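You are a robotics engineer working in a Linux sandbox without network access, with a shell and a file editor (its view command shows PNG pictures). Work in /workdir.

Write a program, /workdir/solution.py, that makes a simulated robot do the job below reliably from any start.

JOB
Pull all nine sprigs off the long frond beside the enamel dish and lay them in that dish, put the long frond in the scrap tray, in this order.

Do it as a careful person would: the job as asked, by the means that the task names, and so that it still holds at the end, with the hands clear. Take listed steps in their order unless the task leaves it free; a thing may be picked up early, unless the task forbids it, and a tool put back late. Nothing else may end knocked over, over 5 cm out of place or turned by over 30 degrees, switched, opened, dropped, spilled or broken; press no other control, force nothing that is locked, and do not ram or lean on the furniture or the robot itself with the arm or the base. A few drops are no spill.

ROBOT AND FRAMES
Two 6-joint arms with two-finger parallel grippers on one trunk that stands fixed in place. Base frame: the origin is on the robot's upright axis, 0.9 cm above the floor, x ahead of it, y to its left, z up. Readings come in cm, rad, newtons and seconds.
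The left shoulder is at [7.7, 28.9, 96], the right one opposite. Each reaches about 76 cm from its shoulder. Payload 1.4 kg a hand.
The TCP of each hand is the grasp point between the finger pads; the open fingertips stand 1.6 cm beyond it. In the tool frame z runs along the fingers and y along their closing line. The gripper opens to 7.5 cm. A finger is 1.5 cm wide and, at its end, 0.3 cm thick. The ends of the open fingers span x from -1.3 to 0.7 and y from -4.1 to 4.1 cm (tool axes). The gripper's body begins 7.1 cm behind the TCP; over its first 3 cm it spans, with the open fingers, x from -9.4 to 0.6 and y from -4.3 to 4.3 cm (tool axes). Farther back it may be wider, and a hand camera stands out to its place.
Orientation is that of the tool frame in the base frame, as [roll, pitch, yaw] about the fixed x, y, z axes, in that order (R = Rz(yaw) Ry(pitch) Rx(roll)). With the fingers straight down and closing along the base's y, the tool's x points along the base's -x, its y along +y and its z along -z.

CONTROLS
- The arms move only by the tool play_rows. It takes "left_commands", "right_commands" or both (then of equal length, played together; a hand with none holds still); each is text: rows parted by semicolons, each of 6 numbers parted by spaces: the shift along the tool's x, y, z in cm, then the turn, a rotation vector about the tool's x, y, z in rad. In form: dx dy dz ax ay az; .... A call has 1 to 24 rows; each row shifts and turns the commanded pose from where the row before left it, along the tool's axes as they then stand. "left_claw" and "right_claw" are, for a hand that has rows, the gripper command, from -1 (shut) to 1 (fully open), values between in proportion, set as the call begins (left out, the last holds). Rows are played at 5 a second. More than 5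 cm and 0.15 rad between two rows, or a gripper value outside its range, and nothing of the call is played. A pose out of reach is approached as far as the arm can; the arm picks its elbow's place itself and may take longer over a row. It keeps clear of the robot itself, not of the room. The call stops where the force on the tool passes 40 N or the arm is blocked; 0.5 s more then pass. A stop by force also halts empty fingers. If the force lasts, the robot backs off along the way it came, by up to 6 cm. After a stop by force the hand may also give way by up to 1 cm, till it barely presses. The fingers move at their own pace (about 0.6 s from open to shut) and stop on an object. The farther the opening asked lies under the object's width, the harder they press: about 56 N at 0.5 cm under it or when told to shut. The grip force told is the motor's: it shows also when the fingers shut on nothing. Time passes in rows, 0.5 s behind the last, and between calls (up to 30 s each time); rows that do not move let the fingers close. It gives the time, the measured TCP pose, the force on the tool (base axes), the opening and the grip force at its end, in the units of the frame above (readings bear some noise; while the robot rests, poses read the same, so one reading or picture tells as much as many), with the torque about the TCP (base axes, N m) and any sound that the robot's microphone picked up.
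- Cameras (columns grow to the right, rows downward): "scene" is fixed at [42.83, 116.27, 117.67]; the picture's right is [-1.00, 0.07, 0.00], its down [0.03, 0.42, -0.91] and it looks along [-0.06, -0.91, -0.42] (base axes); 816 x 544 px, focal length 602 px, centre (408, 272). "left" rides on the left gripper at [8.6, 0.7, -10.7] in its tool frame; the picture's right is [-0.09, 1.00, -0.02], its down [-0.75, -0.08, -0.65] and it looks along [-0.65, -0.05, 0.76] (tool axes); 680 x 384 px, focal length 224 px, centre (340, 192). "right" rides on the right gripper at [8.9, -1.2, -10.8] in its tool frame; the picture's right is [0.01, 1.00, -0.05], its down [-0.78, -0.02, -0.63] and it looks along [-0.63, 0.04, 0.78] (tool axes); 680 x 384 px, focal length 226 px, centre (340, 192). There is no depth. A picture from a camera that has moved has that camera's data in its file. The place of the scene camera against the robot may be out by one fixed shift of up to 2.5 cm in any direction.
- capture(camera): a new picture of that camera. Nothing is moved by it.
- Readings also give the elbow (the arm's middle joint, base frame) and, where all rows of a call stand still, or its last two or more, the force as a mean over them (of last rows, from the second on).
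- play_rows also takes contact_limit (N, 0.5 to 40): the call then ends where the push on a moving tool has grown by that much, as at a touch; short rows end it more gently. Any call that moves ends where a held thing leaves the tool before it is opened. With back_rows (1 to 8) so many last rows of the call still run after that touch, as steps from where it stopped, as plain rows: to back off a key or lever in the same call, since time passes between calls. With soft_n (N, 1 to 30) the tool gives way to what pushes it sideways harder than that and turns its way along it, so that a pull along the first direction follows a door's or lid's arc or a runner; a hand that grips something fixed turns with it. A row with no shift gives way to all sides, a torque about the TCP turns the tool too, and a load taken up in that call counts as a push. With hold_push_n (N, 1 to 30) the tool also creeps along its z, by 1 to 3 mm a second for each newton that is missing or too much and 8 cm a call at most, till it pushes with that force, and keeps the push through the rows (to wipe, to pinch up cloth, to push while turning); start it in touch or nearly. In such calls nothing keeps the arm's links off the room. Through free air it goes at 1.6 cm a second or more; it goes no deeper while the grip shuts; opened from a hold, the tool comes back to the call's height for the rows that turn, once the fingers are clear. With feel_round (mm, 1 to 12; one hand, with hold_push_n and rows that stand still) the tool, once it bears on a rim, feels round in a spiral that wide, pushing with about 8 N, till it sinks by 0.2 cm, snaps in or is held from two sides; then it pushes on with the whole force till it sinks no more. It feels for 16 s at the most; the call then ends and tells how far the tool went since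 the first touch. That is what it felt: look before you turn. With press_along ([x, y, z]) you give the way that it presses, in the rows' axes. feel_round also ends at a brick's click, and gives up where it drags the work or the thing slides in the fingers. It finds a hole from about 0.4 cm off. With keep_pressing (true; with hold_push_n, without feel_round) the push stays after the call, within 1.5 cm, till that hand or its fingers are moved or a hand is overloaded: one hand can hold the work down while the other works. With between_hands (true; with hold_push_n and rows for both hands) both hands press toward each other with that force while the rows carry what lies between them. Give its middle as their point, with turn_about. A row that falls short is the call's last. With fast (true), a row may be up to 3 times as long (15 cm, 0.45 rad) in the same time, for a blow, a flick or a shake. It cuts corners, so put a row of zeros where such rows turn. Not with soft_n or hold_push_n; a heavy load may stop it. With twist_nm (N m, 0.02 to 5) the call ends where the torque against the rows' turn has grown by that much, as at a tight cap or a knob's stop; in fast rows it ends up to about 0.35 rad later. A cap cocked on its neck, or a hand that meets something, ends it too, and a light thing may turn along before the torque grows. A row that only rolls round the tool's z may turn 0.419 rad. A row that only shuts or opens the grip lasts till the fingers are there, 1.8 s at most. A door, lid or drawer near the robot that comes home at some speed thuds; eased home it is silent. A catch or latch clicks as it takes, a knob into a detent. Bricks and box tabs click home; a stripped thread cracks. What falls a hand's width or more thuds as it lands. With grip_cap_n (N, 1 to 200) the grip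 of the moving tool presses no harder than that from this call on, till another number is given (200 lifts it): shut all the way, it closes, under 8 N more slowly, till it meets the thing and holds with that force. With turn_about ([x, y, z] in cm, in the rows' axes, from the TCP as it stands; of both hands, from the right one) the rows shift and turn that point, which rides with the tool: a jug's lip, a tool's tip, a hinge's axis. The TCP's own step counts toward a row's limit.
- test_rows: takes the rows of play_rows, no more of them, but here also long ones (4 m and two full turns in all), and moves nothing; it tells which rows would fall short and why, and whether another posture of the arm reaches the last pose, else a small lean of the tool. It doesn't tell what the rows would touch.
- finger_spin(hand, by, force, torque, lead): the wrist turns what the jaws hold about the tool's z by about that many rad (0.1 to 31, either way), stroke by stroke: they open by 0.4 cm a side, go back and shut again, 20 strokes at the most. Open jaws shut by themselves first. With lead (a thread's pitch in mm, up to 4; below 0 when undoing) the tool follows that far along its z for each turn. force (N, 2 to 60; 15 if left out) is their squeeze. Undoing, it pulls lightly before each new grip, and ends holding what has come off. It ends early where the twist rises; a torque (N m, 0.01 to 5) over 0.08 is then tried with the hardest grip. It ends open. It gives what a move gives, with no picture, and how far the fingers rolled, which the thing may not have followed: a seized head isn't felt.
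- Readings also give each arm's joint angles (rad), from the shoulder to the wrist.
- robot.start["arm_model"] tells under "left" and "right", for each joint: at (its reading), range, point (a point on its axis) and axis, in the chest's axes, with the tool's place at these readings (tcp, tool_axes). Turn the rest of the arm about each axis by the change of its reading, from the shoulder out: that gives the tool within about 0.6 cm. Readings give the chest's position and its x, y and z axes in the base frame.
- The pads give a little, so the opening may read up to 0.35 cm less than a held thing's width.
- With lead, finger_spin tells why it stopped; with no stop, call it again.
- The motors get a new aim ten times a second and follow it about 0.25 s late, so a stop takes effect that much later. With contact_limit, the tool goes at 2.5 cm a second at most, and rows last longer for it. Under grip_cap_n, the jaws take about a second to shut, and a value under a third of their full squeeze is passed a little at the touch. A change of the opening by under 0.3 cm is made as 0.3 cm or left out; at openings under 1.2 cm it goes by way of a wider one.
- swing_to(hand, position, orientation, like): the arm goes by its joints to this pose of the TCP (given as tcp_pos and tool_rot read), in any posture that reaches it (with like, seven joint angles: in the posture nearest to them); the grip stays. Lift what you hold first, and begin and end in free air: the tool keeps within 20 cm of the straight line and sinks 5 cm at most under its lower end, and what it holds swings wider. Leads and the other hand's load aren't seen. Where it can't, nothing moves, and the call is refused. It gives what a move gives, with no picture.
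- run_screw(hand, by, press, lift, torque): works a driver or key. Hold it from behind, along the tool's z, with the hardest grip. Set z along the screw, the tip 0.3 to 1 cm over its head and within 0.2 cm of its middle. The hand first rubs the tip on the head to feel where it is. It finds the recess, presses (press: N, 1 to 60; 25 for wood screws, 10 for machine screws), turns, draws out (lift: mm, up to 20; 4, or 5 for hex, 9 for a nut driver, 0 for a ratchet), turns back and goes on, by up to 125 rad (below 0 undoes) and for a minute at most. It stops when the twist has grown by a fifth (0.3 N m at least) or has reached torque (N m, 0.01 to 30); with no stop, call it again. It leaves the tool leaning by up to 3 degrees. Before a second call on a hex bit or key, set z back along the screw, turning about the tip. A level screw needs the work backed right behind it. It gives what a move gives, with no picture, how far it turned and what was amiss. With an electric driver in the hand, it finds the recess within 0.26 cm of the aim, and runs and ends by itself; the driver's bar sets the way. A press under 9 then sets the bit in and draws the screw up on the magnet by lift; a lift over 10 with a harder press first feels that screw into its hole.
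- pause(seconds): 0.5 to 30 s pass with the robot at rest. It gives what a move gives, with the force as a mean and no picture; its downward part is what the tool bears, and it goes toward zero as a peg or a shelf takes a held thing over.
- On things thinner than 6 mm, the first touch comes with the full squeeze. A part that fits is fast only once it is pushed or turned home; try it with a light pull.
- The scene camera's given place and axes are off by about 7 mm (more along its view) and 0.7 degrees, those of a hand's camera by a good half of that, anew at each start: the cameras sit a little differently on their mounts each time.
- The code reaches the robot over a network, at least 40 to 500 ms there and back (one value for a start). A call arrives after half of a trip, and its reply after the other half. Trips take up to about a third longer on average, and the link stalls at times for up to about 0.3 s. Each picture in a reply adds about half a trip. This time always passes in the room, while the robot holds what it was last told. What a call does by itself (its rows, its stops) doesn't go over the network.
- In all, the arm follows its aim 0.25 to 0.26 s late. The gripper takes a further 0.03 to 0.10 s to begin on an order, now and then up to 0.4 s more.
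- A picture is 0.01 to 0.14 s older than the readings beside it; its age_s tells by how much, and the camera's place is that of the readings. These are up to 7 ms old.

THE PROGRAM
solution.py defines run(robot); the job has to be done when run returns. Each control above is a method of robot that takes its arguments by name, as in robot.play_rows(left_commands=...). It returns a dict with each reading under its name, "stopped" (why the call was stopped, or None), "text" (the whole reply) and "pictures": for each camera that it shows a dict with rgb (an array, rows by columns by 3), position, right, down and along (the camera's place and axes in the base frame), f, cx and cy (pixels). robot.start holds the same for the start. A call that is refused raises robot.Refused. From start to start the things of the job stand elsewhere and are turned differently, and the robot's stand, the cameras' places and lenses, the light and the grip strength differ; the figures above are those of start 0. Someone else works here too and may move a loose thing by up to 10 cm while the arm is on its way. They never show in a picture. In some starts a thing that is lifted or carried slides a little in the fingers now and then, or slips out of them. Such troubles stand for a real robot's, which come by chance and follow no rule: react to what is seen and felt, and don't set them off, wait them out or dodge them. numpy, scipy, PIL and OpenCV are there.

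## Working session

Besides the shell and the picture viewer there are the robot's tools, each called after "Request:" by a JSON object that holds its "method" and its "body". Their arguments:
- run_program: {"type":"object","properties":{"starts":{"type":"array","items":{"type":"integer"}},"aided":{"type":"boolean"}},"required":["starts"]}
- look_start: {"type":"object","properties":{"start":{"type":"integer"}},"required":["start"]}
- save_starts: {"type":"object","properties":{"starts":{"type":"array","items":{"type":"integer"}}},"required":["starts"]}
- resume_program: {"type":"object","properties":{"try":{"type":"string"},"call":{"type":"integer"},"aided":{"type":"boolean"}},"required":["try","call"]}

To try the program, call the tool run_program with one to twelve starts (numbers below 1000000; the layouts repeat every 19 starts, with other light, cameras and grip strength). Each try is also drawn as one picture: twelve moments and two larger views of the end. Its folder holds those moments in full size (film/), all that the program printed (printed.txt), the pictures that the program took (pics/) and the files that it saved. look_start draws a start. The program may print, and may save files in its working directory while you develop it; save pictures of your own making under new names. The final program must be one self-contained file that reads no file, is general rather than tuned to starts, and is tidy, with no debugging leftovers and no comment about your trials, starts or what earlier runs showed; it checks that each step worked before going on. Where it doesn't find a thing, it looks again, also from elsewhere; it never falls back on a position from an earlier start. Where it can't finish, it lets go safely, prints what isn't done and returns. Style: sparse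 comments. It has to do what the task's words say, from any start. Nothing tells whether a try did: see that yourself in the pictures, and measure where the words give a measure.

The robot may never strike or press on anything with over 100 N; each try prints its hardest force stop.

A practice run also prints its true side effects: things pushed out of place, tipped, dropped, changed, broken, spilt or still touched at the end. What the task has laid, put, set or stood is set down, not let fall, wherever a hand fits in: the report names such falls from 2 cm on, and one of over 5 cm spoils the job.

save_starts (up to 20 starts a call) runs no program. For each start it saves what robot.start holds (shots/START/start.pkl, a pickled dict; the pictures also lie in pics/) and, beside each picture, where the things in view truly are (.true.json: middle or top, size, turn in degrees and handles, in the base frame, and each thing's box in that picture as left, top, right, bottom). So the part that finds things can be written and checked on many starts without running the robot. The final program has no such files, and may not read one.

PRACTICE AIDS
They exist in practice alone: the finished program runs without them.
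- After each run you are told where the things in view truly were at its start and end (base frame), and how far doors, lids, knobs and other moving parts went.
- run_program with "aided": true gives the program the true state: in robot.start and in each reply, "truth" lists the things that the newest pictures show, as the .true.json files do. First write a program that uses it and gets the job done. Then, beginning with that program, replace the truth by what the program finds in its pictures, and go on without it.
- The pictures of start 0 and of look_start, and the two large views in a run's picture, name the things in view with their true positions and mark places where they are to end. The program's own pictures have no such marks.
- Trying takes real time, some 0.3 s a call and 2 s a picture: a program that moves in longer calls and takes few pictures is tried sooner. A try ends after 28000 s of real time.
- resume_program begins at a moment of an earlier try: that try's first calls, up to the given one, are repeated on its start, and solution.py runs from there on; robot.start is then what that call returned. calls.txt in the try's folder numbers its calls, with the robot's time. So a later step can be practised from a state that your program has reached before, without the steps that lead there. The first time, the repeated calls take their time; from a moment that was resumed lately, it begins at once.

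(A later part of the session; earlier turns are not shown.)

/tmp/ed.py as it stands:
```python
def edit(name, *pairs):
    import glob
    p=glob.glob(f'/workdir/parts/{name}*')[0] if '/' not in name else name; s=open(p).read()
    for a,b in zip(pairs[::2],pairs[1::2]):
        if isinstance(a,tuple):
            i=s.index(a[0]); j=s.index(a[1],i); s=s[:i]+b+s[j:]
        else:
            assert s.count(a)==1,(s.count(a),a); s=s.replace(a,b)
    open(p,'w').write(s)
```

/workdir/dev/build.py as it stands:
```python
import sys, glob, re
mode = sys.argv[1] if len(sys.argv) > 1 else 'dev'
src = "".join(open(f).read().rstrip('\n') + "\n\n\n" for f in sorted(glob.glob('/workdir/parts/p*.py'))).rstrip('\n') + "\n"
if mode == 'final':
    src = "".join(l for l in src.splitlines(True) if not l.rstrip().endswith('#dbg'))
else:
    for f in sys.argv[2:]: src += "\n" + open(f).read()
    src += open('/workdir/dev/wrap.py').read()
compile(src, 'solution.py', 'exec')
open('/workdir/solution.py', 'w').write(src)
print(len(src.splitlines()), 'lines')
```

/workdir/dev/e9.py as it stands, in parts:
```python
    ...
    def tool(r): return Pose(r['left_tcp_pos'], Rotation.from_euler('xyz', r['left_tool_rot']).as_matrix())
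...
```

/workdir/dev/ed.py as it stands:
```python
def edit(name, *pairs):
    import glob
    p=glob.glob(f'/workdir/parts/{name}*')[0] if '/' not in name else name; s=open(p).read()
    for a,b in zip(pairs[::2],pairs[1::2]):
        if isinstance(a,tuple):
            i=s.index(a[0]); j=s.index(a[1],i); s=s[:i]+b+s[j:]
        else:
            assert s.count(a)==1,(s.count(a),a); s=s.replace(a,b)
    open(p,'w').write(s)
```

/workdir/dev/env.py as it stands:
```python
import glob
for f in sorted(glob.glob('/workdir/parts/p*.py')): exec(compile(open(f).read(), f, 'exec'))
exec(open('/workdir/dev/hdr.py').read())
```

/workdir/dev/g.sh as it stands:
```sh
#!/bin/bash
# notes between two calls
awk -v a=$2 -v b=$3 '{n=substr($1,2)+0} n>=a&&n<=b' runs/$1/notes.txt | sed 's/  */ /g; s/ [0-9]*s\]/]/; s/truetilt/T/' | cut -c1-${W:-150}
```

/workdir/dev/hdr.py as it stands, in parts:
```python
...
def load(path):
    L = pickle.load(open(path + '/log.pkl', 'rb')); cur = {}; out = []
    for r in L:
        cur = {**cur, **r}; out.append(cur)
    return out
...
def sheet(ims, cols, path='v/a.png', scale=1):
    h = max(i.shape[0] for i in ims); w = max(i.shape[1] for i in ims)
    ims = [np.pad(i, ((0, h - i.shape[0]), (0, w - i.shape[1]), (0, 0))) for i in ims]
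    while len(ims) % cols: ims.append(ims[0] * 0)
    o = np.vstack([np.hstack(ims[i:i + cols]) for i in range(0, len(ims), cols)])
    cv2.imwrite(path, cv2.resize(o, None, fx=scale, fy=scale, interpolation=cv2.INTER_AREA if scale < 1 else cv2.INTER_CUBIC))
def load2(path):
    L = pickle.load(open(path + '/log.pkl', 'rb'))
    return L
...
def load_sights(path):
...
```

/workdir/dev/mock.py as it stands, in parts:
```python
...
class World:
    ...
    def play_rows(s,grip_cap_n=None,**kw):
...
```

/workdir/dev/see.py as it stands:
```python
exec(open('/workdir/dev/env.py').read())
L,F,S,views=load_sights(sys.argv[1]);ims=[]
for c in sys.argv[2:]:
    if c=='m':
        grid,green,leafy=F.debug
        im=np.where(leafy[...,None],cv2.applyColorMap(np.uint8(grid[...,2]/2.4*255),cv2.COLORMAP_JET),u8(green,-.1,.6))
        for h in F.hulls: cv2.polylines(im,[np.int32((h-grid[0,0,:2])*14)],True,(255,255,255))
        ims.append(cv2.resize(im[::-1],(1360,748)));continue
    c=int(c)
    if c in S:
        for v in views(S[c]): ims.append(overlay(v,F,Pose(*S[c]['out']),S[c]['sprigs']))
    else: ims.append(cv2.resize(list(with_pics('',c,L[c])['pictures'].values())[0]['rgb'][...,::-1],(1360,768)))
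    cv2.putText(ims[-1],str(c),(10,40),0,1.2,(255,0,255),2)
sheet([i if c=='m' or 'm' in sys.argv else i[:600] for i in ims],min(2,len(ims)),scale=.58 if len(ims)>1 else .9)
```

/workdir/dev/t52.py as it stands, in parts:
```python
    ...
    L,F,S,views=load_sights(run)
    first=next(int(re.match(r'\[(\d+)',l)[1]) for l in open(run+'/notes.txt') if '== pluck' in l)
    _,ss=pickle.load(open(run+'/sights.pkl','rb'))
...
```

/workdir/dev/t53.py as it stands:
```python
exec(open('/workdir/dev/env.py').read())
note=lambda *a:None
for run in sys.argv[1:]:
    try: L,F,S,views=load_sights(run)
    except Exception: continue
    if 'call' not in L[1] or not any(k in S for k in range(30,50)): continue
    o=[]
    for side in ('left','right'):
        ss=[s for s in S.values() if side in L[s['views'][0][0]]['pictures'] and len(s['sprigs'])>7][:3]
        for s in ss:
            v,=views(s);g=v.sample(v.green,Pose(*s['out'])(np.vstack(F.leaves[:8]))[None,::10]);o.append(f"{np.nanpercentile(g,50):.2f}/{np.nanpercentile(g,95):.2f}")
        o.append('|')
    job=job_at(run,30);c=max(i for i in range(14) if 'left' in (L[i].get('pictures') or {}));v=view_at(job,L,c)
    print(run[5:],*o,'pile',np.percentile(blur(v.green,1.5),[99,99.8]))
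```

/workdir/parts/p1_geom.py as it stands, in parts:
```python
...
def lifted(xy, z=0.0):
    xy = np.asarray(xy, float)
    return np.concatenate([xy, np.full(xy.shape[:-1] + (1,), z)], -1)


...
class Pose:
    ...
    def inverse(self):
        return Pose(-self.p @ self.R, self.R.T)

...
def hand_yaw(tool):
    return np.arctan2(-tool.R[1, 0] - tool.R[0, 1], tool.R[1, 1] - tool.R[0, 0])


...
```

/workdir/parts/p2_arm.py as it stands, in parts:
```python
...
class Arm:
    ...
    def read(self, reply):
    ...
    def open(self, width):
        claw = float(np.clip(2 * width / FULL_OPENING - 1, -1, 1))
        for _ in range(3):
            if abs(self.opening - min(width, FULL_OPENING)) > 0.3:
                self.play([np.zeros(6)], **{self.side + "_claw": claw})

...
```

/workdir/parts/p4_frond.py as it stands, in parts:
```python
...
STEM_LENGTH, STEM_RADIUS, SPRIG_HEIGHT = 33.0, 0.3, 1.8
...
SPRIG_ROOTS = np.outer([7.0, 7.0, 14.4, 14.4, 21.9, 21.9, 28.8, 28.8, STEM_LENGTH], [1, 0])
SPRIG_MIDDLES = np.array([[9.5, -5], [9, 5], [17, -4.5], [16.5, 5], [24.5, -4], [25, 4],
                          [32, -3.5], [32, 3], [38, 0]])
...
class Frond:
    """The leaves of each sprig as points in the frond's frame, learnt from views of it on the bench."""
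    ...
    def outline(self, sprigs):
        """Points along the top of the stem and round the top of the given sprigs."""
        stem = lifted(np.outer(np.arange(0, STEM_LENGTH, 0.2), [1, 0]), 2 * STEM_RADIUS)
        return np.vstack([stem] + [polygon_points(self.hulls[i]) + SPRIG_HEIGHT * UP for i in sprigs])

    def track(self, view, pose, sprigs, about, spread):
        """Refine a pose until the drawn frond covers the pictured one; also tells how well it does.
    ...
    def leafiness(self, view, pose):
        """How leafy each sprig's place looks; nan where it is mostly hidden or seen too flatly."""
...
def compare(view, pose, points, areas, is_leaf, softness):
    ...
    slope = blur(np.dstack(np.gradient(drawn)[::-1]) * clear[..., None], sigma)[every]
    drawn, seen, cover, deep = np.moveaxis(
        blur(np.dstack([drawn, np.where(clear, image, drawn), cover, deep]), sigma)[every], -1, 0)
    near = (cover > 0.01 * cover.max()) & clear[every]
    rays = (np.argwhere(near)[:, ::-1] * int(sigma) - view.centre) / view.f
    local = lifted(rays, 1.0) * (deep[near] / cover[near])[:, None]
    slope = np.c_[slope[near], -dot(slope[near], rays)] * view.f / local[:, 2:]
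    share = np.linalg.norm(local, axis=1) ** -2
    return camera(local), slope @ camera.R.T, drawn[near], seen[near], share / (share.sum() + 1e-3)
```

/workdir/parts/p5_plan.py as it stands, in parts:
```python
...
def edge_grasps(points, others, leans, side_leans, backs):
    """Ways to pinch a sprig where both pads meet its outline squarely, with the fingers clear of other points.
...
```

```bash
cd /workdir; python3 dev/t53.py runs/023* runs/03[0138]*
```

```text
023_start77 0.23/0.39 0.18/0.38 0.06/0.34 | 0.36/0.48 0.38/0.49 0.36/0.48 | pile [0.27 0.4 ]
023_start80 0.19/0.40 0.16/0.40 0.03/0.35 | 0.45/0.54 0.40/0.51 0.42/0.52 | pile [0.44 0.5 ]
023_start81 0.26/0.36 0.15/0.33 0.02/0.29 | 0.30/0.37 0.31/0.39 0.30/0.38 | pile [0.34 0.38]
023_start82 0.32/0.44 0.20/0.38 0.04/0.31 | 0.43/0.52 0.44/0.53 0.43/0.52 | pile [0.33 0.46]
023_start84 0.26/0.37 0.36/0.43 0.36/0.42 | 0.33/0.41 0.33/0.42 0.33/0.41 | pile [0.31 0.36]
023_start88 0.18/0.32 0.12/0.28 0.10/0.29 | 0.34/0.42 0.32/0.42 0.32/0.42 | pile [0.32 0.39]
030_start101 0.27/0.35 0.11/0.31 0.06/0.27 | 0.36/0.44 0.37/0.45 0.36/0.44 | pile [0.33 0.38]
030_start109 0.26/0.41 0.04/0.35 0.02/0.31 | 0.38/0.47 0.40/0.49 0.39/0.49 | pile [0.38 0.43]
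030_start110 0.26/0.38 0.13/0.32 0.01/0.27 | 0.36/0.44 0.35/0.44 0.35/0.44 | pile [0.22 0.34]
030_start112 0.30/0.45 0.21/0.39 0.03/0.29 | 0.43/0.52 0.42/0.52 0.43/0.54 | pile [0.42 0.47]
030_start113 0.19/0.34 0.15/0.33 0.15/0.33 | 0.42/0.53 0.42/0.53 0.42/0.54 | pile [0.35 0.41]
030_start99 0.25/0.41 0.18/0.40 0.20/0.38 | 0.48/0.60 0.47/0.60 0.45/0.59 | pile [0.43 0.48]
031_start101 0.27/0.35 0.16/0.34 0.11/0.29 | 0.36/0.43 0.38/0.46 0.36/0.45 | pile [0.33 0.38]
031_start109 0.26/0.40 0.07/0.36 0.01/0.31 | 0.38/0.47 0.40/0.49 0.39/0.49 | pile [0.38 0.43]
031_start110 0.23/0.37 0.16/0.33 0.03/0.30 | 0.35/0.44 0.35/0.44 0.36/0.44 | pile [0.22 0.33]
031_start112 0.29/0.44 0.15/0.36 0.13/0.33 | 0.42/0.51 0.42/0.52 0.42/0.52 | pile [0.42 0.47]
031_start114 0.17/0.32 0.14/0.30 0.15/0.31 | 0.30/0.37 0.29/0.36 0.28/0.36 | pile [0.38 0.42]
031_start99 0.26/0.42 0.25/0.44 0.16/0.39 | 0.49/0.61 0.45/0.59 0.44/0.57 | pile [0.43 0.48]
033_start116 0.31/0.43 0.24/0.40 0.05/0.35 | 0.40/0.47 0.39/0.47 0.40/0.47 | pile [0.41 0.45]
033_start118 0.25/0.43 0.25/0.45 0.12/0.42 | 0.35/0.44 0.31/0.41 0.32/0.41 | pile [0.42 0.48]
033_start125 0.23/0.43 0.46/0.57 0.49/0.59 | 0.41/0.54 0.39/0.52 0.41/0.55 | pile [0.46 0.52]
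033_start128 0.27/0.39 0.19/0.36 0.08/0.31 | 0.35/0.44 0.37/0.47 0.36/0.46 | pile [0.36 0.41]
033_start129 0.23/0.39 0.12/0.35 0.14/0.35 | 0.42/0.51 0.42/0.51 0.42/0.51 | pile [0.28 0.42]
038_start134 | 0.35/0.44 0.37/0.46 0.37/0.45 | pile [0.25 0.35]
038_start136 0.23/0.42 0.10/0.35 0.12/0.36 | 0.31/0.41 0.33/0.41 0.33/0.42 | pile [0.38 0.45]
038_start138 0.27/0.39 0.18/0.35 0.10/0.31 | 0.36/0.44 0.38/0.46 0.37/0.45 | pile [0.39 0.44]
038_start144 0.25/0.42 0.39/0.49 0.40/0.50 | 0.38/0.47 0.38/0.46 0.39/0.48 | pile [0.41 0.46]
038_start145 0.24/0.38 0.18/0.34 0.18/0.36 | 0.39/0.49 0.35/0.45 0.35/0.45 | pile [0.41 0.47]
038_start146 0.25/0.37 0.15/0.33 0.17/0.33 | 0.33/0.39 0.33/0.40 0.32/0.39 | pile [0.27 0.37]
```

```bash
cd /workdir; python3 - <<'E'
exec(open('/workdir/dev/ed.py').read())
edit('p4','''    return camera(local), slope @ camera.R.T, drawn[near], seen[near], share / (share.sum() + 1e-3)''',
'''    share /= share.sum() + 1e-3
    # Far leaves look faint in a blurred picture.
    gain = np.clip(share @ drawn[near] / (share @ seen[near] + 1e-6), 1, 3)
    return camera(local), slope @ camera.R.T, drawn[near], gain * seen[near], share''')
E
cat > dev/t54.py <<'E'
exec(open('/workdir/dev/env.py').read())
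note=lambda *a:None
for run in sys.argv[1:]:
    L,F,S,views=load_sights(run);_,ss=pickle.load(open(run+'/sights.pkl','rb'));D=[];print(run)
    for s in ss:
        if not s['sprigs']: continue
        v,=views(s);p,fit=F.track(v,Pose(*s['pose']),s['sprigs'],s['about'],s['spread']);m=lifted(SPRIG_MIDDLES[s['sprigs'][-1]]);o=Pose(*s['out'])
        d=o.inverse(p(m))-m;D.append(np.r_[d,fit-s['likeness']])
        if np.abs(d).max()>.4 or fit<.75 or '134' in run and s['call']>58: print('  ',s['call'],len(s['sprigs']),d,round(s['likeness'],2),round(fit,2),F.leafiness(v,p) if '134' in run else '')
    print(' mean',np.mean(D,0),'sd',np.std(D,0))
E
python3 dev/t54.py runs/038_start134 runs/038_start136 runs/031_start114 > /tmp/a & python3 dev/t54.py runs/038_start146 runs/038_start145 >/tmp/b; wait; cat /tmp/a /tmp/b
```

```text
runs/038_start134
   60 9 [ 1.53  1.95 -0.12] 0.42 0.81 [ nan 0.3  0.2  0.29  nan 0.45  nan 0.21 0.28]
   60 6 [ 1.27  1.02 -0.46] 0.38 0.78 [ nan 0.29 0.2  0.28  nan 0.45  nan 0.21 0.26]
   61 9 [-0.  0.  0.] 0.98 0.98 [0.87 0.89  nan  nan  nan  nan  nan  nan  nan]
   61 9 [ 1.54  1.96 -0.13] 0.42 0.81 [ nan 0.3  0.2  0.29  nan 0.45  nan 0.21 0.28]
   61 6 [ 1.27  1.03 -0.45] 0.38 0.78 [ nan 0.29 0.2  0.28  nan 0.45  nan 0.21 0.26]
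   63 9 [1.24 1.99 0.36] 0.54 0.82 [ nan  nan  nan 0.38  nan 0.47  nan  nan 0.31]
   63 7 [ 1.08  1.14 -0.12] 0.45 0.78 [ nan  nan  nan 0.37  nan 0.46  nan  nan 0.29]
   65 9 [1.33 2.08 0.19] 0.5 0.81 [ nan  nan  nan 0.37  nan 0.45  nan  nan 0.3 ]
   65 7 [ 1.18  1.21 -0.32] 0.41 0.78 [ nan  nan  nan 0.37  nan 0.45  nan  nan 0.28]
   67 9 [1.29 2.06 0.28] 0.52 0.82 [ nan  nan  nan 0.37  nan 0.46  nan  nan 0.3 ]
   67 7 [ 1.13  1.2  -0.16] 0.44 0.78 [ nan  nan  nan 0.36  nan 0.46  nan  nan 0.28]
   69 9 [1.32 2.03 0.2 ] 0.5 0.82 [ nan  nan  nan 0.34  nan 0.45  nan  nan 0.31]
   69 7 [ 1.06  1.21 -0.07] 0.46 0.79 [ nan  nan  nan 0.33  nan 0.45  nan  nan 0.3 ]
   71 9 [1.15 1.89 0.4 ] 0.57 0.84 [ nan  nan  nan 0.38  nan 0.49  nan  nan 0.34]
   71 7 [0.94 1.16 0.12] 0.52 0.81 [ nan  nan  nan 0.37  nan 0.49  nan  nan 0.33]
 mean [ 0.96  1.22 -0.02  0.26] sd [0.53 0.76 0.24 0.14]
runs/038_start136
   322 1 [-0.02  0.03  0.03] 0.33 0.33 
   322 1 [-0.02  0.03  0.03] 0.33 0.33 
   323 1 [-0.16  0.47 -0.07] 0.49 0.67 
   323 1 [-0.16  0.47 -0.07] 0.49 0.67 
   325 1 [ 0.07  0.09 -0.1 ] 0.38 0.4 
   325 1 [ 0.07  0.09 -0.1 ] 0.38 0.4 
 mean [0.02 0.04 0.03 0.01] sd [0.06 0.1  0.06 0.04]
runs/031_start114
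   58 9 [0.34 0.53 0.42] 0.81 0.85 
   288 3 [0.44 0.34 0.27] 0.8 0.82 
   347 1 [-0.    0.    0.01] 0.72 0.72 
 mean [0.09 0.07 0.09 0.01] sd [0.13 0.13 0.12 0.01]
runs/038_start146
   236 3 [0.   0.   0.05] 0.68 0.68 
   243 3 [-0.02 -0.   -0.  ] 0.74 0.73 
   314 2 [ 0.02  0.02 -0.  ] 0.63 0.63 
   321 2 [0.   0.04 0.03] 0.74 0.73 
   324 2 [0.01 0.07 0.07] 0.69 0.69 
   331 2 [0.   0.03 0.01] 0.74 0.74 
   335 2 [ 0.01  0.01 -0.  ] 0.75 0.75 
   339 2 [0.02 0.08 0.02] 0.73 0.74 
   343 2 [0.12 0.57 0.17] 0.59 0.61 
   343 2 [0.12 0.57 0.17] 0.59 0.61 
   350 2 [ 0. -0. -0.] 0.69 0.69 
   356 2 [-0.27 -0.99  2.17] 0.4 0.4 
   356 1 [-0.85  0.44  0.41] 0.72 0.69 
   377 1 [0.01 0.   0.  ] 0.72 0.72 
 mean [-0.01  0.04  0.09  0.01] sd [0.13 0.18 0.28 0.02]
runs/038_start145
   340 1 [-0.  0.  0.] 0.73 0.73 
 mean [0.03 0.02 0.04 0.  ] sd [0.05 0.04 0.06 0.  ]
```

```bash
cd /workdir; python3 dev/see.py runs/038_start136 322 325; cp v/a.png v/b.png;  python3 dev/see.py runs/038_start146 321 331 335 350; python3 -c "
import cv2,numpy as np;cv2.imwrite('v/a.png',np.vstack([cv2.imread('v/b.png'),cv2.imread('v/a.png')]))"; W=170 bash dev/g.sh 038_start146 290 345
```

```text
[296] sight 0.96 x [-0.02 -0.64 -0.2 ] [1. 0.8 4.1] ERR [ 0.62 -0.55 0.64] yaw -0.6 T 2 tilt [-0.3 1.1]
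[296] line_up 3.6 [ 0.07 -1.83 -0.09] [-4.1 0.3 1.9]
[298] sight 0.96 x [ 0.08 0.06 -0.07] [0.2 0.3 0.2] ERR [ 0.55 -0.47 0.58] yaw -0.4 T 2 tilt [-0.6 1.3]
[298] line_up 3.6 [ 0.22 0.06 -0.3 ] [-0.9 0.5 0.1]
[302] sight 0.96 x [-0.15 -0.06 -0.02] [ 0. 0.2 -0.2] ERR [ 0.63 -0.6 0.56] yaw -0.6 T 2 tilt [-0.8 1.3]
[302] line_up 0.0 [0.07 0.06 0.09] [-0.6 0.2 -0.3]
[304] width 0.49
[308] == pluck
[314] sight 0.63 x [-1.01 1.43 0.02] [-1. 0.5 0.9] ERR [-1.21 -1.97 0.38] yaw 0.8 T 1 tilt [-0.6 -0.8]
[314] plan 1 8.37
[314] MEET left [1] cost 1.78 at [-10.5 6. 4.97] 98.31 tips [ 8.37 2.68 -0.52] -105.0 [-0.52 0. ] w 5.1 7.35
[321] sight 0.74 x [0.93 0.06 0.37] [ 1.5 0.1 -1.7] ERR [-0.94 -0.8 0.99] yaw -0.6 T 1 tilt [0.1 1.1]
[321] line_up 3.6 [-0.01 -1.07 0.29] [-0.9 -1.2 -1.6]
[324] sight 0.69 x [0.19 0.06 0.2 ] [-1.2 0.7 -0.3] ERR [-0.97 -0.6 1.01] yaw -0.9 T 1 tilt [-0.5 -0.1]
[324] line_up 3.6 [ 0.03 -0.06 0.16] [-0.8 1.5 0.1]
[331] sight 0.74 x [ 1.03 0.7 -0.71] [2.3 1.4 0.7] ERR [-1.92 0.32 0.01] yaw -0.1 T 1 tilt [-1.9 2.3]
[331] line_up 0.0 [-1.05 -0.71 0.02] [-1.2 -2. 1.7]
[334] SHORT left [ 0.66 -0.91 0.86] 0.32
[335] sight 0.75 x [ 0.42 0.57 -0.15] [ 1.9 0.7 -0.1] ERR [-2.52 0.67 -0.25] yaw -0.1 T 1 tilt [-2.6 4.2]
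[335] line_up 0.0 [-0.92 -0.51 0.15] [ 0.1 -3.5 0.3]
[336] SHORT left [ 1.12 -1.26 1.23] 0.27
[337] SHORT left [ 1.44 -1.46 1.56] 0.23
[338] SHORT left [ 1.63 -1.57 1.7 ] 0.21
[339] sight 0.73 x [ 0.43 0.88 -0.07] [3.2 1.2 0.3] ERR [-3.55 0.95 -0.44] yaw 0.3 T 1 tilt [-3.7 7.4]
[339] line_up 0.0 [-1.33 -0.38 0.51] [ 1. -7.1 0.7]
[340] HEARD play_rows heard: pop, thud
[340] SHORT left [ 1.43 -1.32 1.44] 0.13
[343] sight 0.59 x [ 1.77 -0.98 -0.22] [0.2 0.7 0.7] ERR [-3.05 2.71 -1.04] yaw 1.1 T 1 tilt [-4.3 7.6]
[343] sight 0.59 x [ 1.77 -0.98 -0.22] [0.2 0.7 0.7] ERR [-3.05 2.71 -1.04] yaw 1.1 T 1 tilt [-4.3 7.6]
[343] SETBACK the frond isn't where it was expected
[344] == pluck
```

View /workdir/v/a.png

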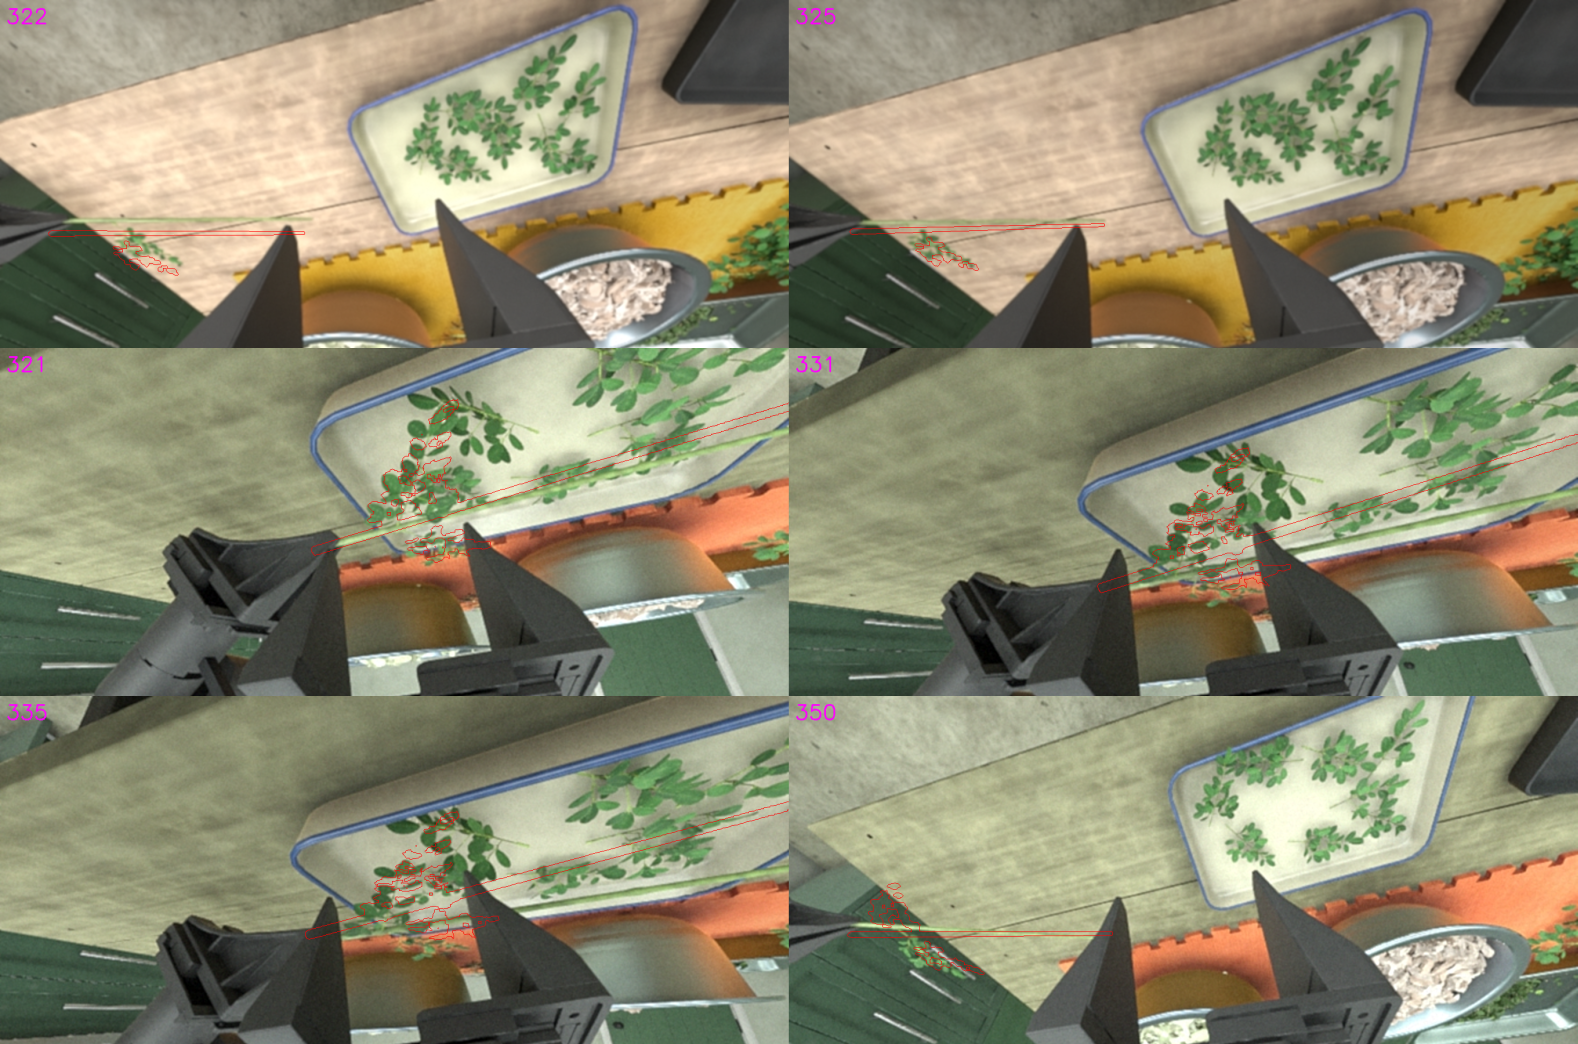

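```bash
cd /workdir; cat > dev/t55.py <<'E'
exec(open('/workdir/dev/env.py').read())
import re
rows={}
for run in sys.argv[2:]:
    meet=lu=None
    for l in open(run+'/notes.txt'):
        l=re.sub(' +',' ',l).replace('[ ','[').replace(' ]',']')
        if 'MEET left' in l: meet=l.split('tips')[1].strip()
        if 'line_up 0' in l: lu=l.split('line_up 0.0')[1].strip()
        if 'PULL' in l and meet:
            p=l.split('PULL')[1].split()
            if p[0] in sys.argv[1]: rows.setdefault(p[0],[]).append((int(p[1]),f"{'XX' if p[5]=='0' or float(p[4])<3.2 else '  '} {run[5:8]}_{run[14:]:>3} {l.split()[0][1:]} {meet} | {lu} | {' '.join(p[3:6])}"))
for k,v in rows.items():
    print('sprig',k)
    for _,r in sorted(v,key=lambda x:(x[0]>0,x[1][:2],x[0])): print(r)
E
python3 dev/t55.py 02 runs/023* runs/030* runs/031* runs/038*
```

```text
Traceback (most recent call last):
  File "/workdir/dev/t55.py", line 9, in <module>
    if 'line_up 0' in l: lu=l.split('line_up 0.0')[1].strip()
                            ~~~~~~~~~~~~~~~~~~~~~~^^^
IndexError: list index out of range
```

```bash
cd /workdir; cat > dev/t56.py <<'E'
exec(open('/workdir/dev/env.py').read())
ims=[]
for run in sys.argv[2:]:
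  for sprig in map(int,sys.argv[1]):
    (leaves,hulls,debug),_=pickle.load(open(run+'/sights.pkl','rb'))
    F=Frond.__new__(Frond);F.leaves,F.hulls=leaves,hulls
    points=np.vstack([leaves[sprig],lifted(SPRIG_ROOTS[sprig],STEM_RADIUS)]);others=F.outline(range(sprig))
    im=np.zeros((400,400,3),np.uint8);c=points.mean(0);px=lambda p:np.int32((p[...,:2]-c[:2])*[36,-36]+200)
    for p in points: cv2.circle(im,px(p),2,cv2.applyColorMap(np.uint8([[p[2]/2.4*255]]),cv2.COLORMAP_JET)[0,0].tolist(),-1)
    for p in others: cv2.circle(im,px(p),1,(160,160,160),-1)
    cv2.polylines(im,[px(hulls[sprig])],True,(255,255,255))
    g=min((g for g in edge_grasps(points,others,[.25],[0],[0]) if hand_yaw(g.tool)<0),key=lambda g:g.cost)
    for y in(-1,1): cv2.line(im,*px(g.tool([[-1.5,y*g.width/2,-.2],[.7,y*g.width/2,-.2]])),(255,0,255),2)
    cv2.putText(im,str(sprig),(5,25),0,.8,(255,255,255))
    ims.append(im)
sheet(ims,len(sys.argv[1]))
E
python3 dev/t56.py 0246 runs/038_start138 runs/038_start146
```

```text
(no output)
```

```bash
cd /workdir; sed -i "s/if 'line_up 0' in l/if 'line_up 0.0' in l/" dev/t55.py; python3 dev/t55.py 02 runs/023* runs/030* runs/031* runs/038*
```

```text
sprig 2
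   031_101 294 [16.39 -3.5 -0.7] -68.92 [-0.24 -0.15] w 5.1 7.27 | [-0.08 0.09 0.22] [-0.5 -0.2 -0.3] | 4.83 4.43 1
   031_110 295 [16.54 -3.47 -0.69] -68.92 [-0.24 -0.15] w 5.12 7.34 | [-0.18 -0.02 -0.03] [-0.2 -0.8 -0.2] | 4.33 4.33 1
   031_114 302 [16.53 -3.49 -0.69] -68.92 [-0.24 -0.15] w 5.14 7.34 | [-0.09 0.01 0.11] [-0.3 -0.3 -0.5] | 4.33 4.33 1
   038_136 243 [16.23 -3.4 -0.66] -63.92 [-0.24 -0.15] w 4.88 6.78 | [-0.12 -0.03 -0.18] [-0.8 -0.5 -0.1] | 4.24 4.24 1
XX 038_138 234 [16.43 -3.47 -0.69] -68.92 [-0.24 -0.15] w 5.05 7.31 | [-0.17 0.13 0.05] [-0.7 -0.4 -0.4] | 4.81 2.21 0
XX 038_145 300 [16.32 -3.42 -0.66] -68.92 [-0.24 -0.15] w 5.01 7.21 | [-0.24 0.02 0.04] [-0. -0.8 -0.5] | 4.66 3.9 0
XX 038_146 258 [16.33 -3.47 -0.72] -68.92 [-0.24 -0.15] w 5.08 7.22 | [0.01 0.13 0.12] [-0.7 -0. 0.2] | 4.81 1.63 0
XX 038_144 280 [16.35 -3.67 -0.66] -68.25 [-0.39 -0.15] w 4.99 7.33 | [-0.2 -0.12 0.1] [-0.2 -0.9 -0.] | 4.82 2.0 0
XX 031_109 244 [16.44 -3.39 -0.63] -63.92 [-0.24 -0.15] w 5.01 6.81 | [-0.05 -0.06 0.04] [0.1 -0.1 -0.] | 4.7 1.45 0
   031_112 302 [16.22 -3.36 -0.7] 108.92 [-0.24 0.15] w 5.01 7.15 | [0.01 -0.05 0.07] [-0. -0.6 0.1] | 4.36 4.36 1
   031_ 99 354 [16.4 -3.27 -0.71] 108.92 [-0.24 0.15] w 5.1 7.3 | [0.28 -0.08 0.07] [0.1 0.6 -0.] | 4.38 4.38 1
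sprig 0
   038_144 333 [8.61 -3.48 -0.91] -73.92 [-0.24 -0.15] w 4.9 7.3 | [0.18 0.11 -0.04] [-0.1 0.2 -0.2] | 4.34 4.24 1
   031_101 347 [8.66 -3.84 -0.67] -68.92 [-0.24 -0.15] w 4.94 7.34 | [0.17 -0.06 -0.14] [-0.3 1.2 -0.1] | 4.46 4.39 1
XX 038_138 324 [8.84 -4.01 -0.9] -73.92 [-0.24 -0.15] w 5.06 7.46 | [0.12 0.04 0.06] [0.3 1.2 0.3] | 4.54 1.72 0
XX 038_145 355 [8.76 -3.83 -0.89] -73.92 [-0.24 -0.15] w 5.06 7.46 | [0.07 0.09 -0.02] [0. 0.2 -0.1] | 4.35 1.76 0
XX 038_146 399 [8.77 -3.88 -0.94] -73.92 [-0.24 -0.15] w 5.06 7.46 | [0.23 0.11 -0.25] [-1.2 2.5 -0.8] | 4.63 1.83 0
XX 031_ 99 440 [8.58 -3.87 -0.87] -72.82 [-0.24 -0.3] w 5.13 7.5 | [0.13 -0.09 -0.] [0.1 1.1 -0.5] | 4.71 3.81 0
   031_114 362 [8.59 -3.89 -0.8] 102.82 [-0.24 0.3] w 5.13 7.5 | [-0.05 0.06 -0.12] [-0.5 0.6 0.1] | 4.37 4.37 1
   038_136 341 [8.56 -3.58 -0.72] 108.92 [-0.24 0.15] w 4.83 7.23 | [0.08 0.12 -0.12] [0.1 0.7 -0.4] | 4.13 4.12 1
   031_112 355 [8.72 -3.24 -0.7] 110.0 [-0.39 0.] w 4.89 7.29 | [0.12 -0.02 -0.21] [-0.6 -1.5 -0.4] | 3.56 3.55 1
```

View /workdir/v/a.png

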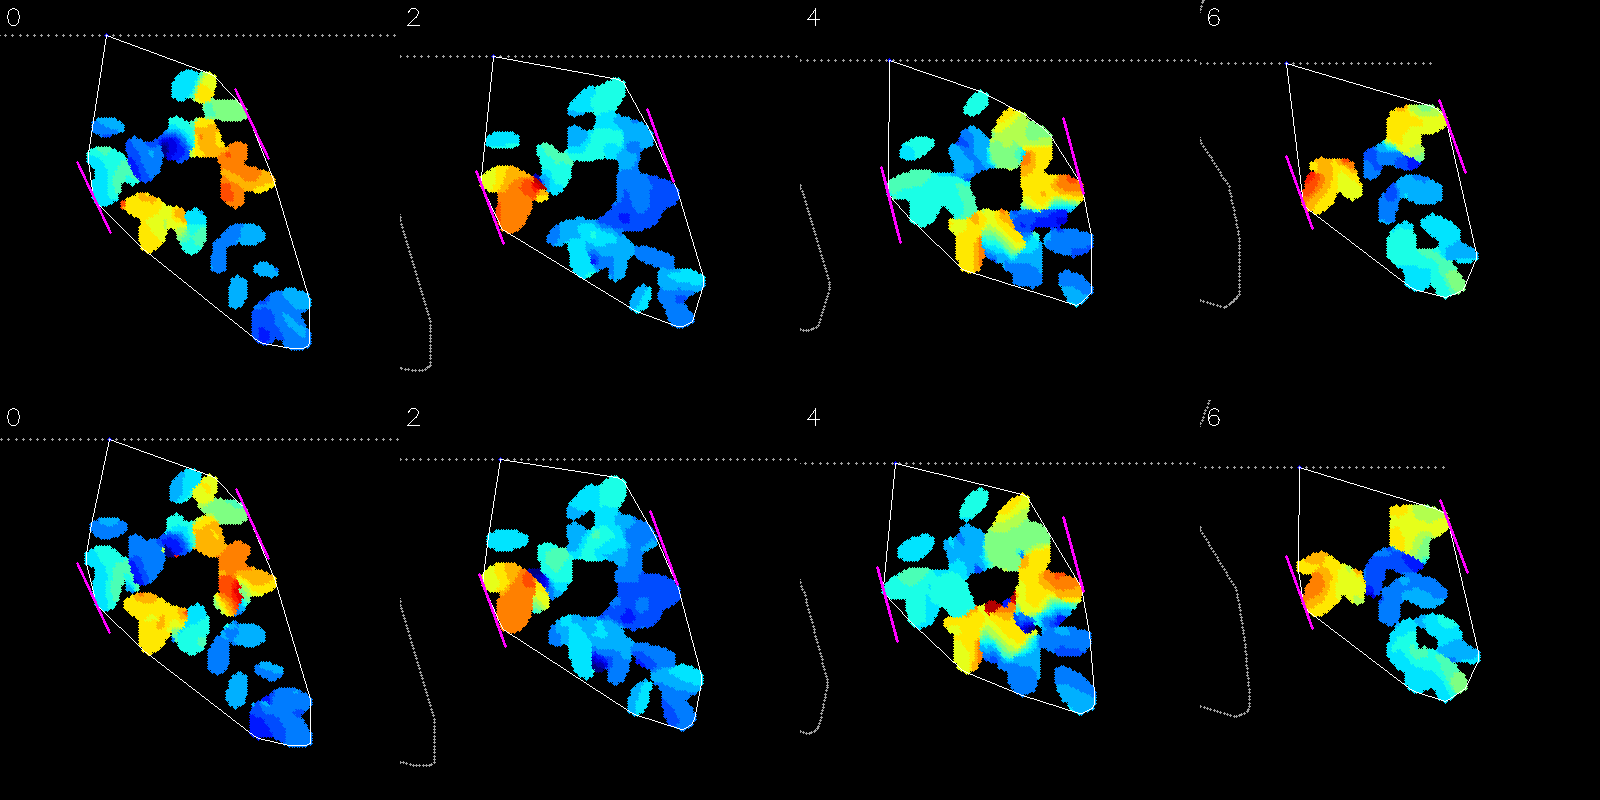

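```bash
cd /workdir; cat > dev/t57.py <<'E'
exec(open('/workdir/dev/env.py').read())
import re
P=lambda r,s:Pose(r[s+'_tcp_pos'],Rotation.from_euler('xyz',r[s+'_tool_rot']).as_matrix())
rows=[]
for run in sys.argv[2:]:
    L=None
    for l in open(run+'/notes.txt'):
        if 'PULL' not in l: continue
        p=l.split('PULL')[1].split();c=int(l.split()[0][1:])
        if p[0] not in sys.argv[1]: continue
        L=L or load2(run)
        g=max(i for i in range(1,c) if L[i]['call'][1].get('left_claw')==-1 and L[i]['call'][1].get('grip_cap_n',9)<5 and L[i-1]['call'][0]=='capture')
        b=max(i for i in range(g) if 'left_tcp_pos' in L[i]);T=P(L[b],'left');e=g
        while set(L[e+1]['call'][1].get('left_commands','x'))<=set('0.; '): e+=1
        sp=lambda r:min((t for t in r['truth'] if t['name']=='leafy sprig'),key=lambda t:np.linalg.norm(t['centre']-T.p))
        try: a,z=sp(L[b]),sp(L[e]);mv=f"sprig{(np.array(z['centre'])-a['centre'])@T.R[:,1]:+.2f} yaw{z['yaw']-a['yaw']:+.0f} tilt{a['tilt']}>{z['tilt']}"
        except Exception as x: mv=''
        rows.append((p[0],int(p[1])>0,float(p[3]),f"s{p[0]} {'XX' if p[5]=='0' or float(p[4])<3.2 else '  '} {run[5:8]}_{run[14:]:>3} {g} {p[1]} "+' '.join(f"{r['left_gripper_width']}/{r['left_gripper_force']}"+'|'*(r is L[e]) for r in L[g:c+1])+f" Ldy{(P(L[e],'left').p-T.p)@T.R[:,1]:+.2f} Rdy{(P(L[e],'right').p-P(L[b],'right').p)@T.R[:,1]:+.2f} "+mv))
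for r in sorted(rows): print(r[-1])
E
python3 dev/t57.py 02 runs/031* runs/038*
```

```text
s0    038_144 331 -74 4.34/2.8 4.34/1.7| 4.24/1.8 Ldy+0.08 Rdy+0.04 sprig+0.14 yaw+0 tilt0>0
s0 XX 038_145 353 -74 4.35/2.7 4.35/2.7| 1.76/0.0 Ldy-0.14 Rdy+0.00 sprig+0.00 yaw+0 tilt1>1
s0    031_101 345 -69 4.46/1.2 4.46/1.1| 4.39/1.2 Ldy+0.17 Rdy+0.00 sprig+0.00 yaw+0 tilt1>1
s0 XX 038_138 322 -74 4.56/1.0 4.54/1.7| 1.72/0.0 Ldy-0.04 Rdy+0.04 sprig+0.02 yaw+0 tilt1>1
s0 XX 038_146 397 -74 4.63/1.1 4.63/1.2| 1.83/0.0 Ldy-0.03 Rdy+0.02 sprig+0.09 yaw+0 tilt6>6
s0 XX 031_ 99 438 -73 4.71/2.0 4.71/1.3| 3.81/0.1 Ldy+0.13 Rdy+0.01 sprig+0.04 yaw+0 tilt0>0
s0    031_112 352 110 3.69/14.7 3.56/6.1 3.56/6.0| 3.55/5.5 Ldy-0.03 Rdy+0.01 sprig+0.00 yaw+0 tilt2>2
s0    038_136 339 109 4.14/3.6 4.13/2.7| 4.12/3.2 Ldy-0.15 Rdy+0.03 sprig+0.01 yaw+0 tilt2>2
s0    031_114 360 103 4.37/3.2 4.37/3.0| 4.37/2.8 Ldy+0.02 Rdy-0.00 sprig-0.03 yaw+0 tilt3>3
s2    038_136 241 -64 4.26/3.9 4.24/2.7| 4.24/3.1 Ldy+0.04 Rdy-0.05 sprig-0.12 yaw+0 tilt1>1
s2    031_110 293 -69 4.33/3.0 4.33/2.8| 4.33/3.1 Ldy+0.12 Rdy-0.01 sprig+0.02 yaw+0 tilt3>3
s2    031_114 300 -69 4.33/2.9 4.33/3.3| 4.33/2.8 Ldy+0.10 Rdy-0.00 sprig-0.08 yaw+0 tilt1>1
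s2 XX 038_145 298 -69 4.64/2.3 4.66/2.1| 3.9/0.0 Ldy+0.08 Rdy-0.00 sprig+0.00 yaw+0 tilt0>0
s2 XX 031_109 242 -64 4.7/1.0 4.7/0.6| 1.45/0.1 Ldy+0.22 Rdy+0.01 sprig+0.00 yaw+0 tilt1>2
s2 XX 038_138 232 -69 4.81/0.6 4.81/1.5| 2.21/0.1 Ldy+0.07 Rdy+0.00 sprig+0.00 yaw+0 tilt1>1
s2 XX 038_146 256 -69 4.81/1.2 4.81/0.8| 1.63/0.0 Ldy-0.11 Rdy-0.01 sprig-0.03 yaw+0 tilt1>1
s2 XX 038_144 278 -68 4.82/0.5 4.82/0.9| 2.0/0.1 Ldy+0.18 Rdy+0.00 sprig+0.00 yaw+0 tilt1>1
s2    031_101 292 -69 4.83/0.5 4.83/1.7| 4.43/1.0 Ldy+0.02 Rdy+0.00 sprig+0.00 yaw+0 tilt0>1
s2    031_112 300 109 4.36/2.6 4.36/2.6| 4.36/2.0 Ldy-0.08 Rdy-0.03 sprig-0.08 yaw+0 tilt0>1
s2    031_ 99 352 109 4.38/2.6 4.38/2.5| 4.38/2.3 Ldy-0.04 Rdy-0.01 sprig+0.02 yaw+0 tilt1>1
```

```bash
cd /workdir; cat runs/032_start109/printed.txt; python3 dev/t57.py 1345678 runs/031* runs/038* | cut -c1-75 | sed 's/ Ld.*//' | awk '{printf "%s%s", $0, (NR%2?"   ##  ":"\n")}'
```

```text
1.5 0 4.55/2.3 4.55/1.9 4.55/2.1 4.55/2.2 | 6.23/0.1
2.5 0 4.03/16.1 4.06/6.2 4.06/6.4 4.03/6.6 | 6.23/0.1
3.5 0 4.29/3.6 4.29/4.0 4.29/3.8 4.29/3.7 | 6.18/0.1
5 4.3 4.35/3.6 4.35/3.6 4.35/3.0 4.35/2.8 | 6.26/0.0
200 4.3 4.32/3.6 4.32/3.7 4.32/2.9 4.32/3.2 | 6.21/0.0
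1.5 0 4.73/1.5 4.73/1.4 4.73/0.9 4.73/1.1 | 6.23/0.0
2.5 0 4.32/3.8 4.32/3.7 4.32/3.4 4.32/3.5 | 6.21/0.1
3.5 0 4.41/2.9 4.41/2.8 4.41/3.4 4.41/2.8 | 6.21/0.1
5 4.3 4.38/2.8 4.32/3.0 4.32/3.1 4.32/3.1 | 6.23/0.1
200 4.3 4.23/4.4 4.23/4.2 4.23/4.5 4.23/4.8 | 6.23/0.1
1.5 0 4.76/1.5 4.76/1.0 4.76/1.3 4.76/1.4 | 6.26/0.1
2.5 0 4.15/9.1 4.06/6.3 4.06/6.4 4.06/6.4 | 6.18/0.1
3.5 0 4.29/3.4 4.29/3.8 4.29/3.7 4.29/3.8 | 6.18/0.1
5 4.3 4.29/1.9 4.32/3.9 4.32/3.6 4.32/3.5 | 6.21/0.1
200 4.3 4.29/1.7 4.32/3.4 4.32/2.6 4.32/2.7 | 6.23/0.0
s1    038_136 307 -105 4.02/11.1 3.82/5.3 3.82/4.8| 3.81/4.7   ##  s1    031_112 326 -105 4.19/2.6 4.19/3.0| 4.19/2.0
s1    031_ 99 384 -98 4.29/3.2 4.29/3.1| 4.29/2.8   ##  s1    031_101 319 -103 4.37/4.3 4.35/4.2| 4.35/3.6
s1    031_109 312 -105 4.44/2.5 4.44/2.1| 4.44/2.1   ##  s1    031_114 333 -105 4.44/1.3 4.44/1.6| 4.44/1.2
s1    038_138 296 -105 4.45/1.8 4.45/2.5| 4.45/0.9   ##  s1    038_145 325 -105 4.48/1.7 4.48/1.5| 4.48/1.6
s1    031_110 327 -105 4.49/2.2 4.49/2.2| 4.49/1.9   ##  s1    038_144 298 -108 4.6/1.8 4.6/1.3| 4.58/1.3
s3    031_112 265 -115 3.89/13.2 3.8/4.2| 3.78/4.3   ##  s3    038_144 251 -116 4.12/13.6 3.8/5.6 3.8/5.2| 3.8/4.5 3.78/4.7
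s3    031_110 268 -110 4.04/3.0 4.04/3.3| 4.04/2.8   ##  s3    031_ 99 320 -115 4.02/2.2 4.05/2.7| 4.02/2.4
s3    038_146 217 -110 4.09/3.9 4.09/3.6| 4.09/3.2   ##  s3    038_145 270 -110 4.13/2.8 4.13/2.8| 4.13/2.1
s3    031_114 274 -116 4.18/2.2 4.18/2.6| 4.18/2.8   ##  s3    031_101 264 -115 4.22/2.1 4.2/2.5| 4.2/2.2
s3    038_136 215 -110 4.23/2.4 4.24/2.4| 4.21/2.2   ##  s3    038_138 207 -110 4.27/1.7 4.27/1.7| 4.28/1.6
s3    031_109 211 -110 4.49/1.2 4.49/1.1| 4.49/0.7   ##  s4    038_145 185 -75 4.35/12.4 4.05/6.4 4.05/6.3| 4.03/5.9 4.05/5.4 4.05/5
s4    038_144 225 -75 4.3/3.2 4.3/3.0| 4.3/2.9   ##  s4    031_114 199 -80 4.33/3.3 4.33/3.6| 4.33/3.4
s4    038_138 179 -75 4.33/2.5 4.35/2.9| 4.35/2.2   ##  s4    031_109 183 -75 4.35/3.6 4.38/3.6| 4.35/3.3
s4    038_136 188 -75 4.4/2.6 4.4/2.8| 4.4/2.6   ##  s4    031_110 189 -75 4.47/2.8 4.49/2.3| 4.47/1.4
s4    031_ 99 292 -80 4.5/2.6 4.5/2.7| 4.5/2.6   ##  s4    038_146 190 -75 4.54/2.5 4.54/2.2| 4.54/2.2
s4 XX 031_101 188 -75 4.62/2.2 4.62/1.3|   ##  s4    031_112 186 105 4.73/1.1 4.73/0.6| 4.73/0.4 4.28/3.2
s5    031_112 158 -110 3.65/11.7 3.51/5.7 3.51/5.5| 3.51/5.5 3.51/4.7 3.51/   ##  s5    031_101 164 -110 3.7/8.0 3.67/5.7| 3.69/5.7
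s5    038_136 162 -110 3.72/4.9 3.72/4.6| 3.72/4.2 3.71/3.8   ##  s5    038_144 199 -110 3.78/0.1 3.76/3.9| 3.76/3.2
s5    031_114 165 -110 3.81/2.7 3.81/3.8| 3.81/2.4   ##  s5    031_ 99 221 -109 3.96/3.0 3.96/2.7| 3.96/2.4
s5    038_138 151 -104 4.49/1.2 4.03/2.6 4.03/3.1| 4.03/2.4   ##  s5    031_110 160 -110 4.09/1.1 4.09/1.1| 3.96/16.0
s5    031_109 155 -110 4.15/1.2 4.15/1.2| 4.12/1.1   ##  s5    038_145 158 -109 4.21/1.7 4.21/2.1| 4.21/2.0
s5    038_146 165 -110 4.21/1.3 4.21/1.1| 4.21/0.6   ##  s6    031_114 131 -70 3.74/3.7 3.74/3.9| 3.74/3.7
s6    038_144 128 -70 3.76/3.2 3.76/3.1| 3.76/3.3   ##  s6 XX 038_145 134 -70 3.74/4.0 3.76/4.8| 3.76/4.2 3.78/5.0 2.0/0.0
s6    031_110 131 -70 3.85/2.1 3.87/2.6| 3.85/2.4   ##  s6    031_ 99 142 -69 3.9/3.7 3.9/4.0| 3.9/3.5 3.9/2.5
s6 XX 031_112 134 -70 3.92/1.6 3.92/1.9| 3.92/2.5 3.94/2.6 2.9/0.0   ##  s6    038_138 126 -70 3.94/1.8 3.94/2.2| 3.94/2.2
s6    038_146 132 -70 4.0/2.4 4.0/2.4| 4.0/1.2   ##  s6    038_136 134 -70 4.02/1.6 4.02/1.2| 4.02/1.9
s6    031_109 128 -70 4.03/1.7 4.03/2.1| 4.03/1.7   ##  s6 XX 031_101 139 -70 4.05/2.0 4.05/2.1|
s7    031_101 106 -120 3.86/16.4 3.86/5.9| 3.86/6.2 3.9/5.3 3.9/4.8   ##  s7    031_110 102 -120 3.9/3.2 3.9/3.6| 3.9/3.5
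s7    031_112 108 -120 3.98/2.6 3.98/2.7| 3.98/3.1 3.98/3.3   ##  s7    038_145 109 -115 4.1/3.2 4.1/3.6| 4.1/3.6
s7    038_138 99 -115 4.1/3.2 4.11/3.1| 4.1/2.8   ##  s7    031_ 99 113 -120 4.32/0.6 4.32/0.9| 4.32/0.7 3.99/3.4
s7    038_144 101 -115 4.34/1.8 4.34/1.6| 4.34/1.3   ##  s7    031_109 103 -120 4.38/1.8 4.38/1.4| 4.38/1.5
s7    038_146 101 -120 4.42/1.5 4.42/1.1| 3.98/4.1 3.96/3.6   ##  s7    031_114 102 -120 4.51/0.9 4.51/0.9| 4.14/1.5
s7    038_136 103 -120 4.52/0.7 4.52/0.9| 4.07/2.4 4.07/2.3   ##  s8    038_144 76 -5 4.04/1.8 4.04/1.8| 4.04/1.7
s8    038_136 75 175 3.75/4.8 3.75/4.5| 3.75/3.9 3.74/4.5   ##  s8    031_112 80 165 3.85/2.5 3.85/2.1| 3.85/2.1 3.83/2.2
s8    031_114 74 175 3.85/4.3 3.85/3.6| 3.85/2.7   ##  s8    038_145 80 175 3.89/3.6 3.89/2.9| 3.89/3.3 3.89/3.3
s8    031_ 99 75 175 3.96/2.9 3.96/2.5| 3.96/2.1 3.96/2.1   ##  s8    031_110 74 175 3.96/1.6 3.96/2.3| 3.96/2.0
s8    031_109 75 170 3.97/2.5 3.97/2.8| 3.97/2.7 3.94/1.6   ##  s8    038_146 72 175 4.04/2.5 4.04/2.0| 4.04/2.2
s8    038_138 73 175 4.05/2.6 4.05/1.8| 4.05/1.8   ##  s8    031_101 74 175 4.24/1.7 4.24/1.2| 4.24/1.3 3.9/4.2
```

```bash
cd /workdir; cat > dev/e16.py <<'E'
RESUME=('038_start138',231)
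def run(robot):
    Z='0 0 0 0 0 0'
    def go(n=2,**k):
        r=robot.play_rows(left_commands=';'.join([Z]*n),**k);STATE['f']=r['left_gripper_force'];return f"{r['left_gripper_width']}/{r['left_gripper_force']}"+'P'*('pop' in r['text'])
    caps=itertools.cycle((2.5,3.5,1.5,3.0))
    for w in np.linspace(7.3,6.0,27):
        o=[go(4,grip_cap_n=1.5,left_claw=-1)];f=STATE['f'];o+=[go()]
        if f+STATE['f']<4.8:
            cap=next(caps);o+=['cap',cap,go(2,grip_cap_n=cap,left_claw=-1),go(),go()]
        print(*o);go(1,left_claw=w/3.75-1)
E
python3 dev/build.py dev dev/e16.py
```

```text
1905 lines
```

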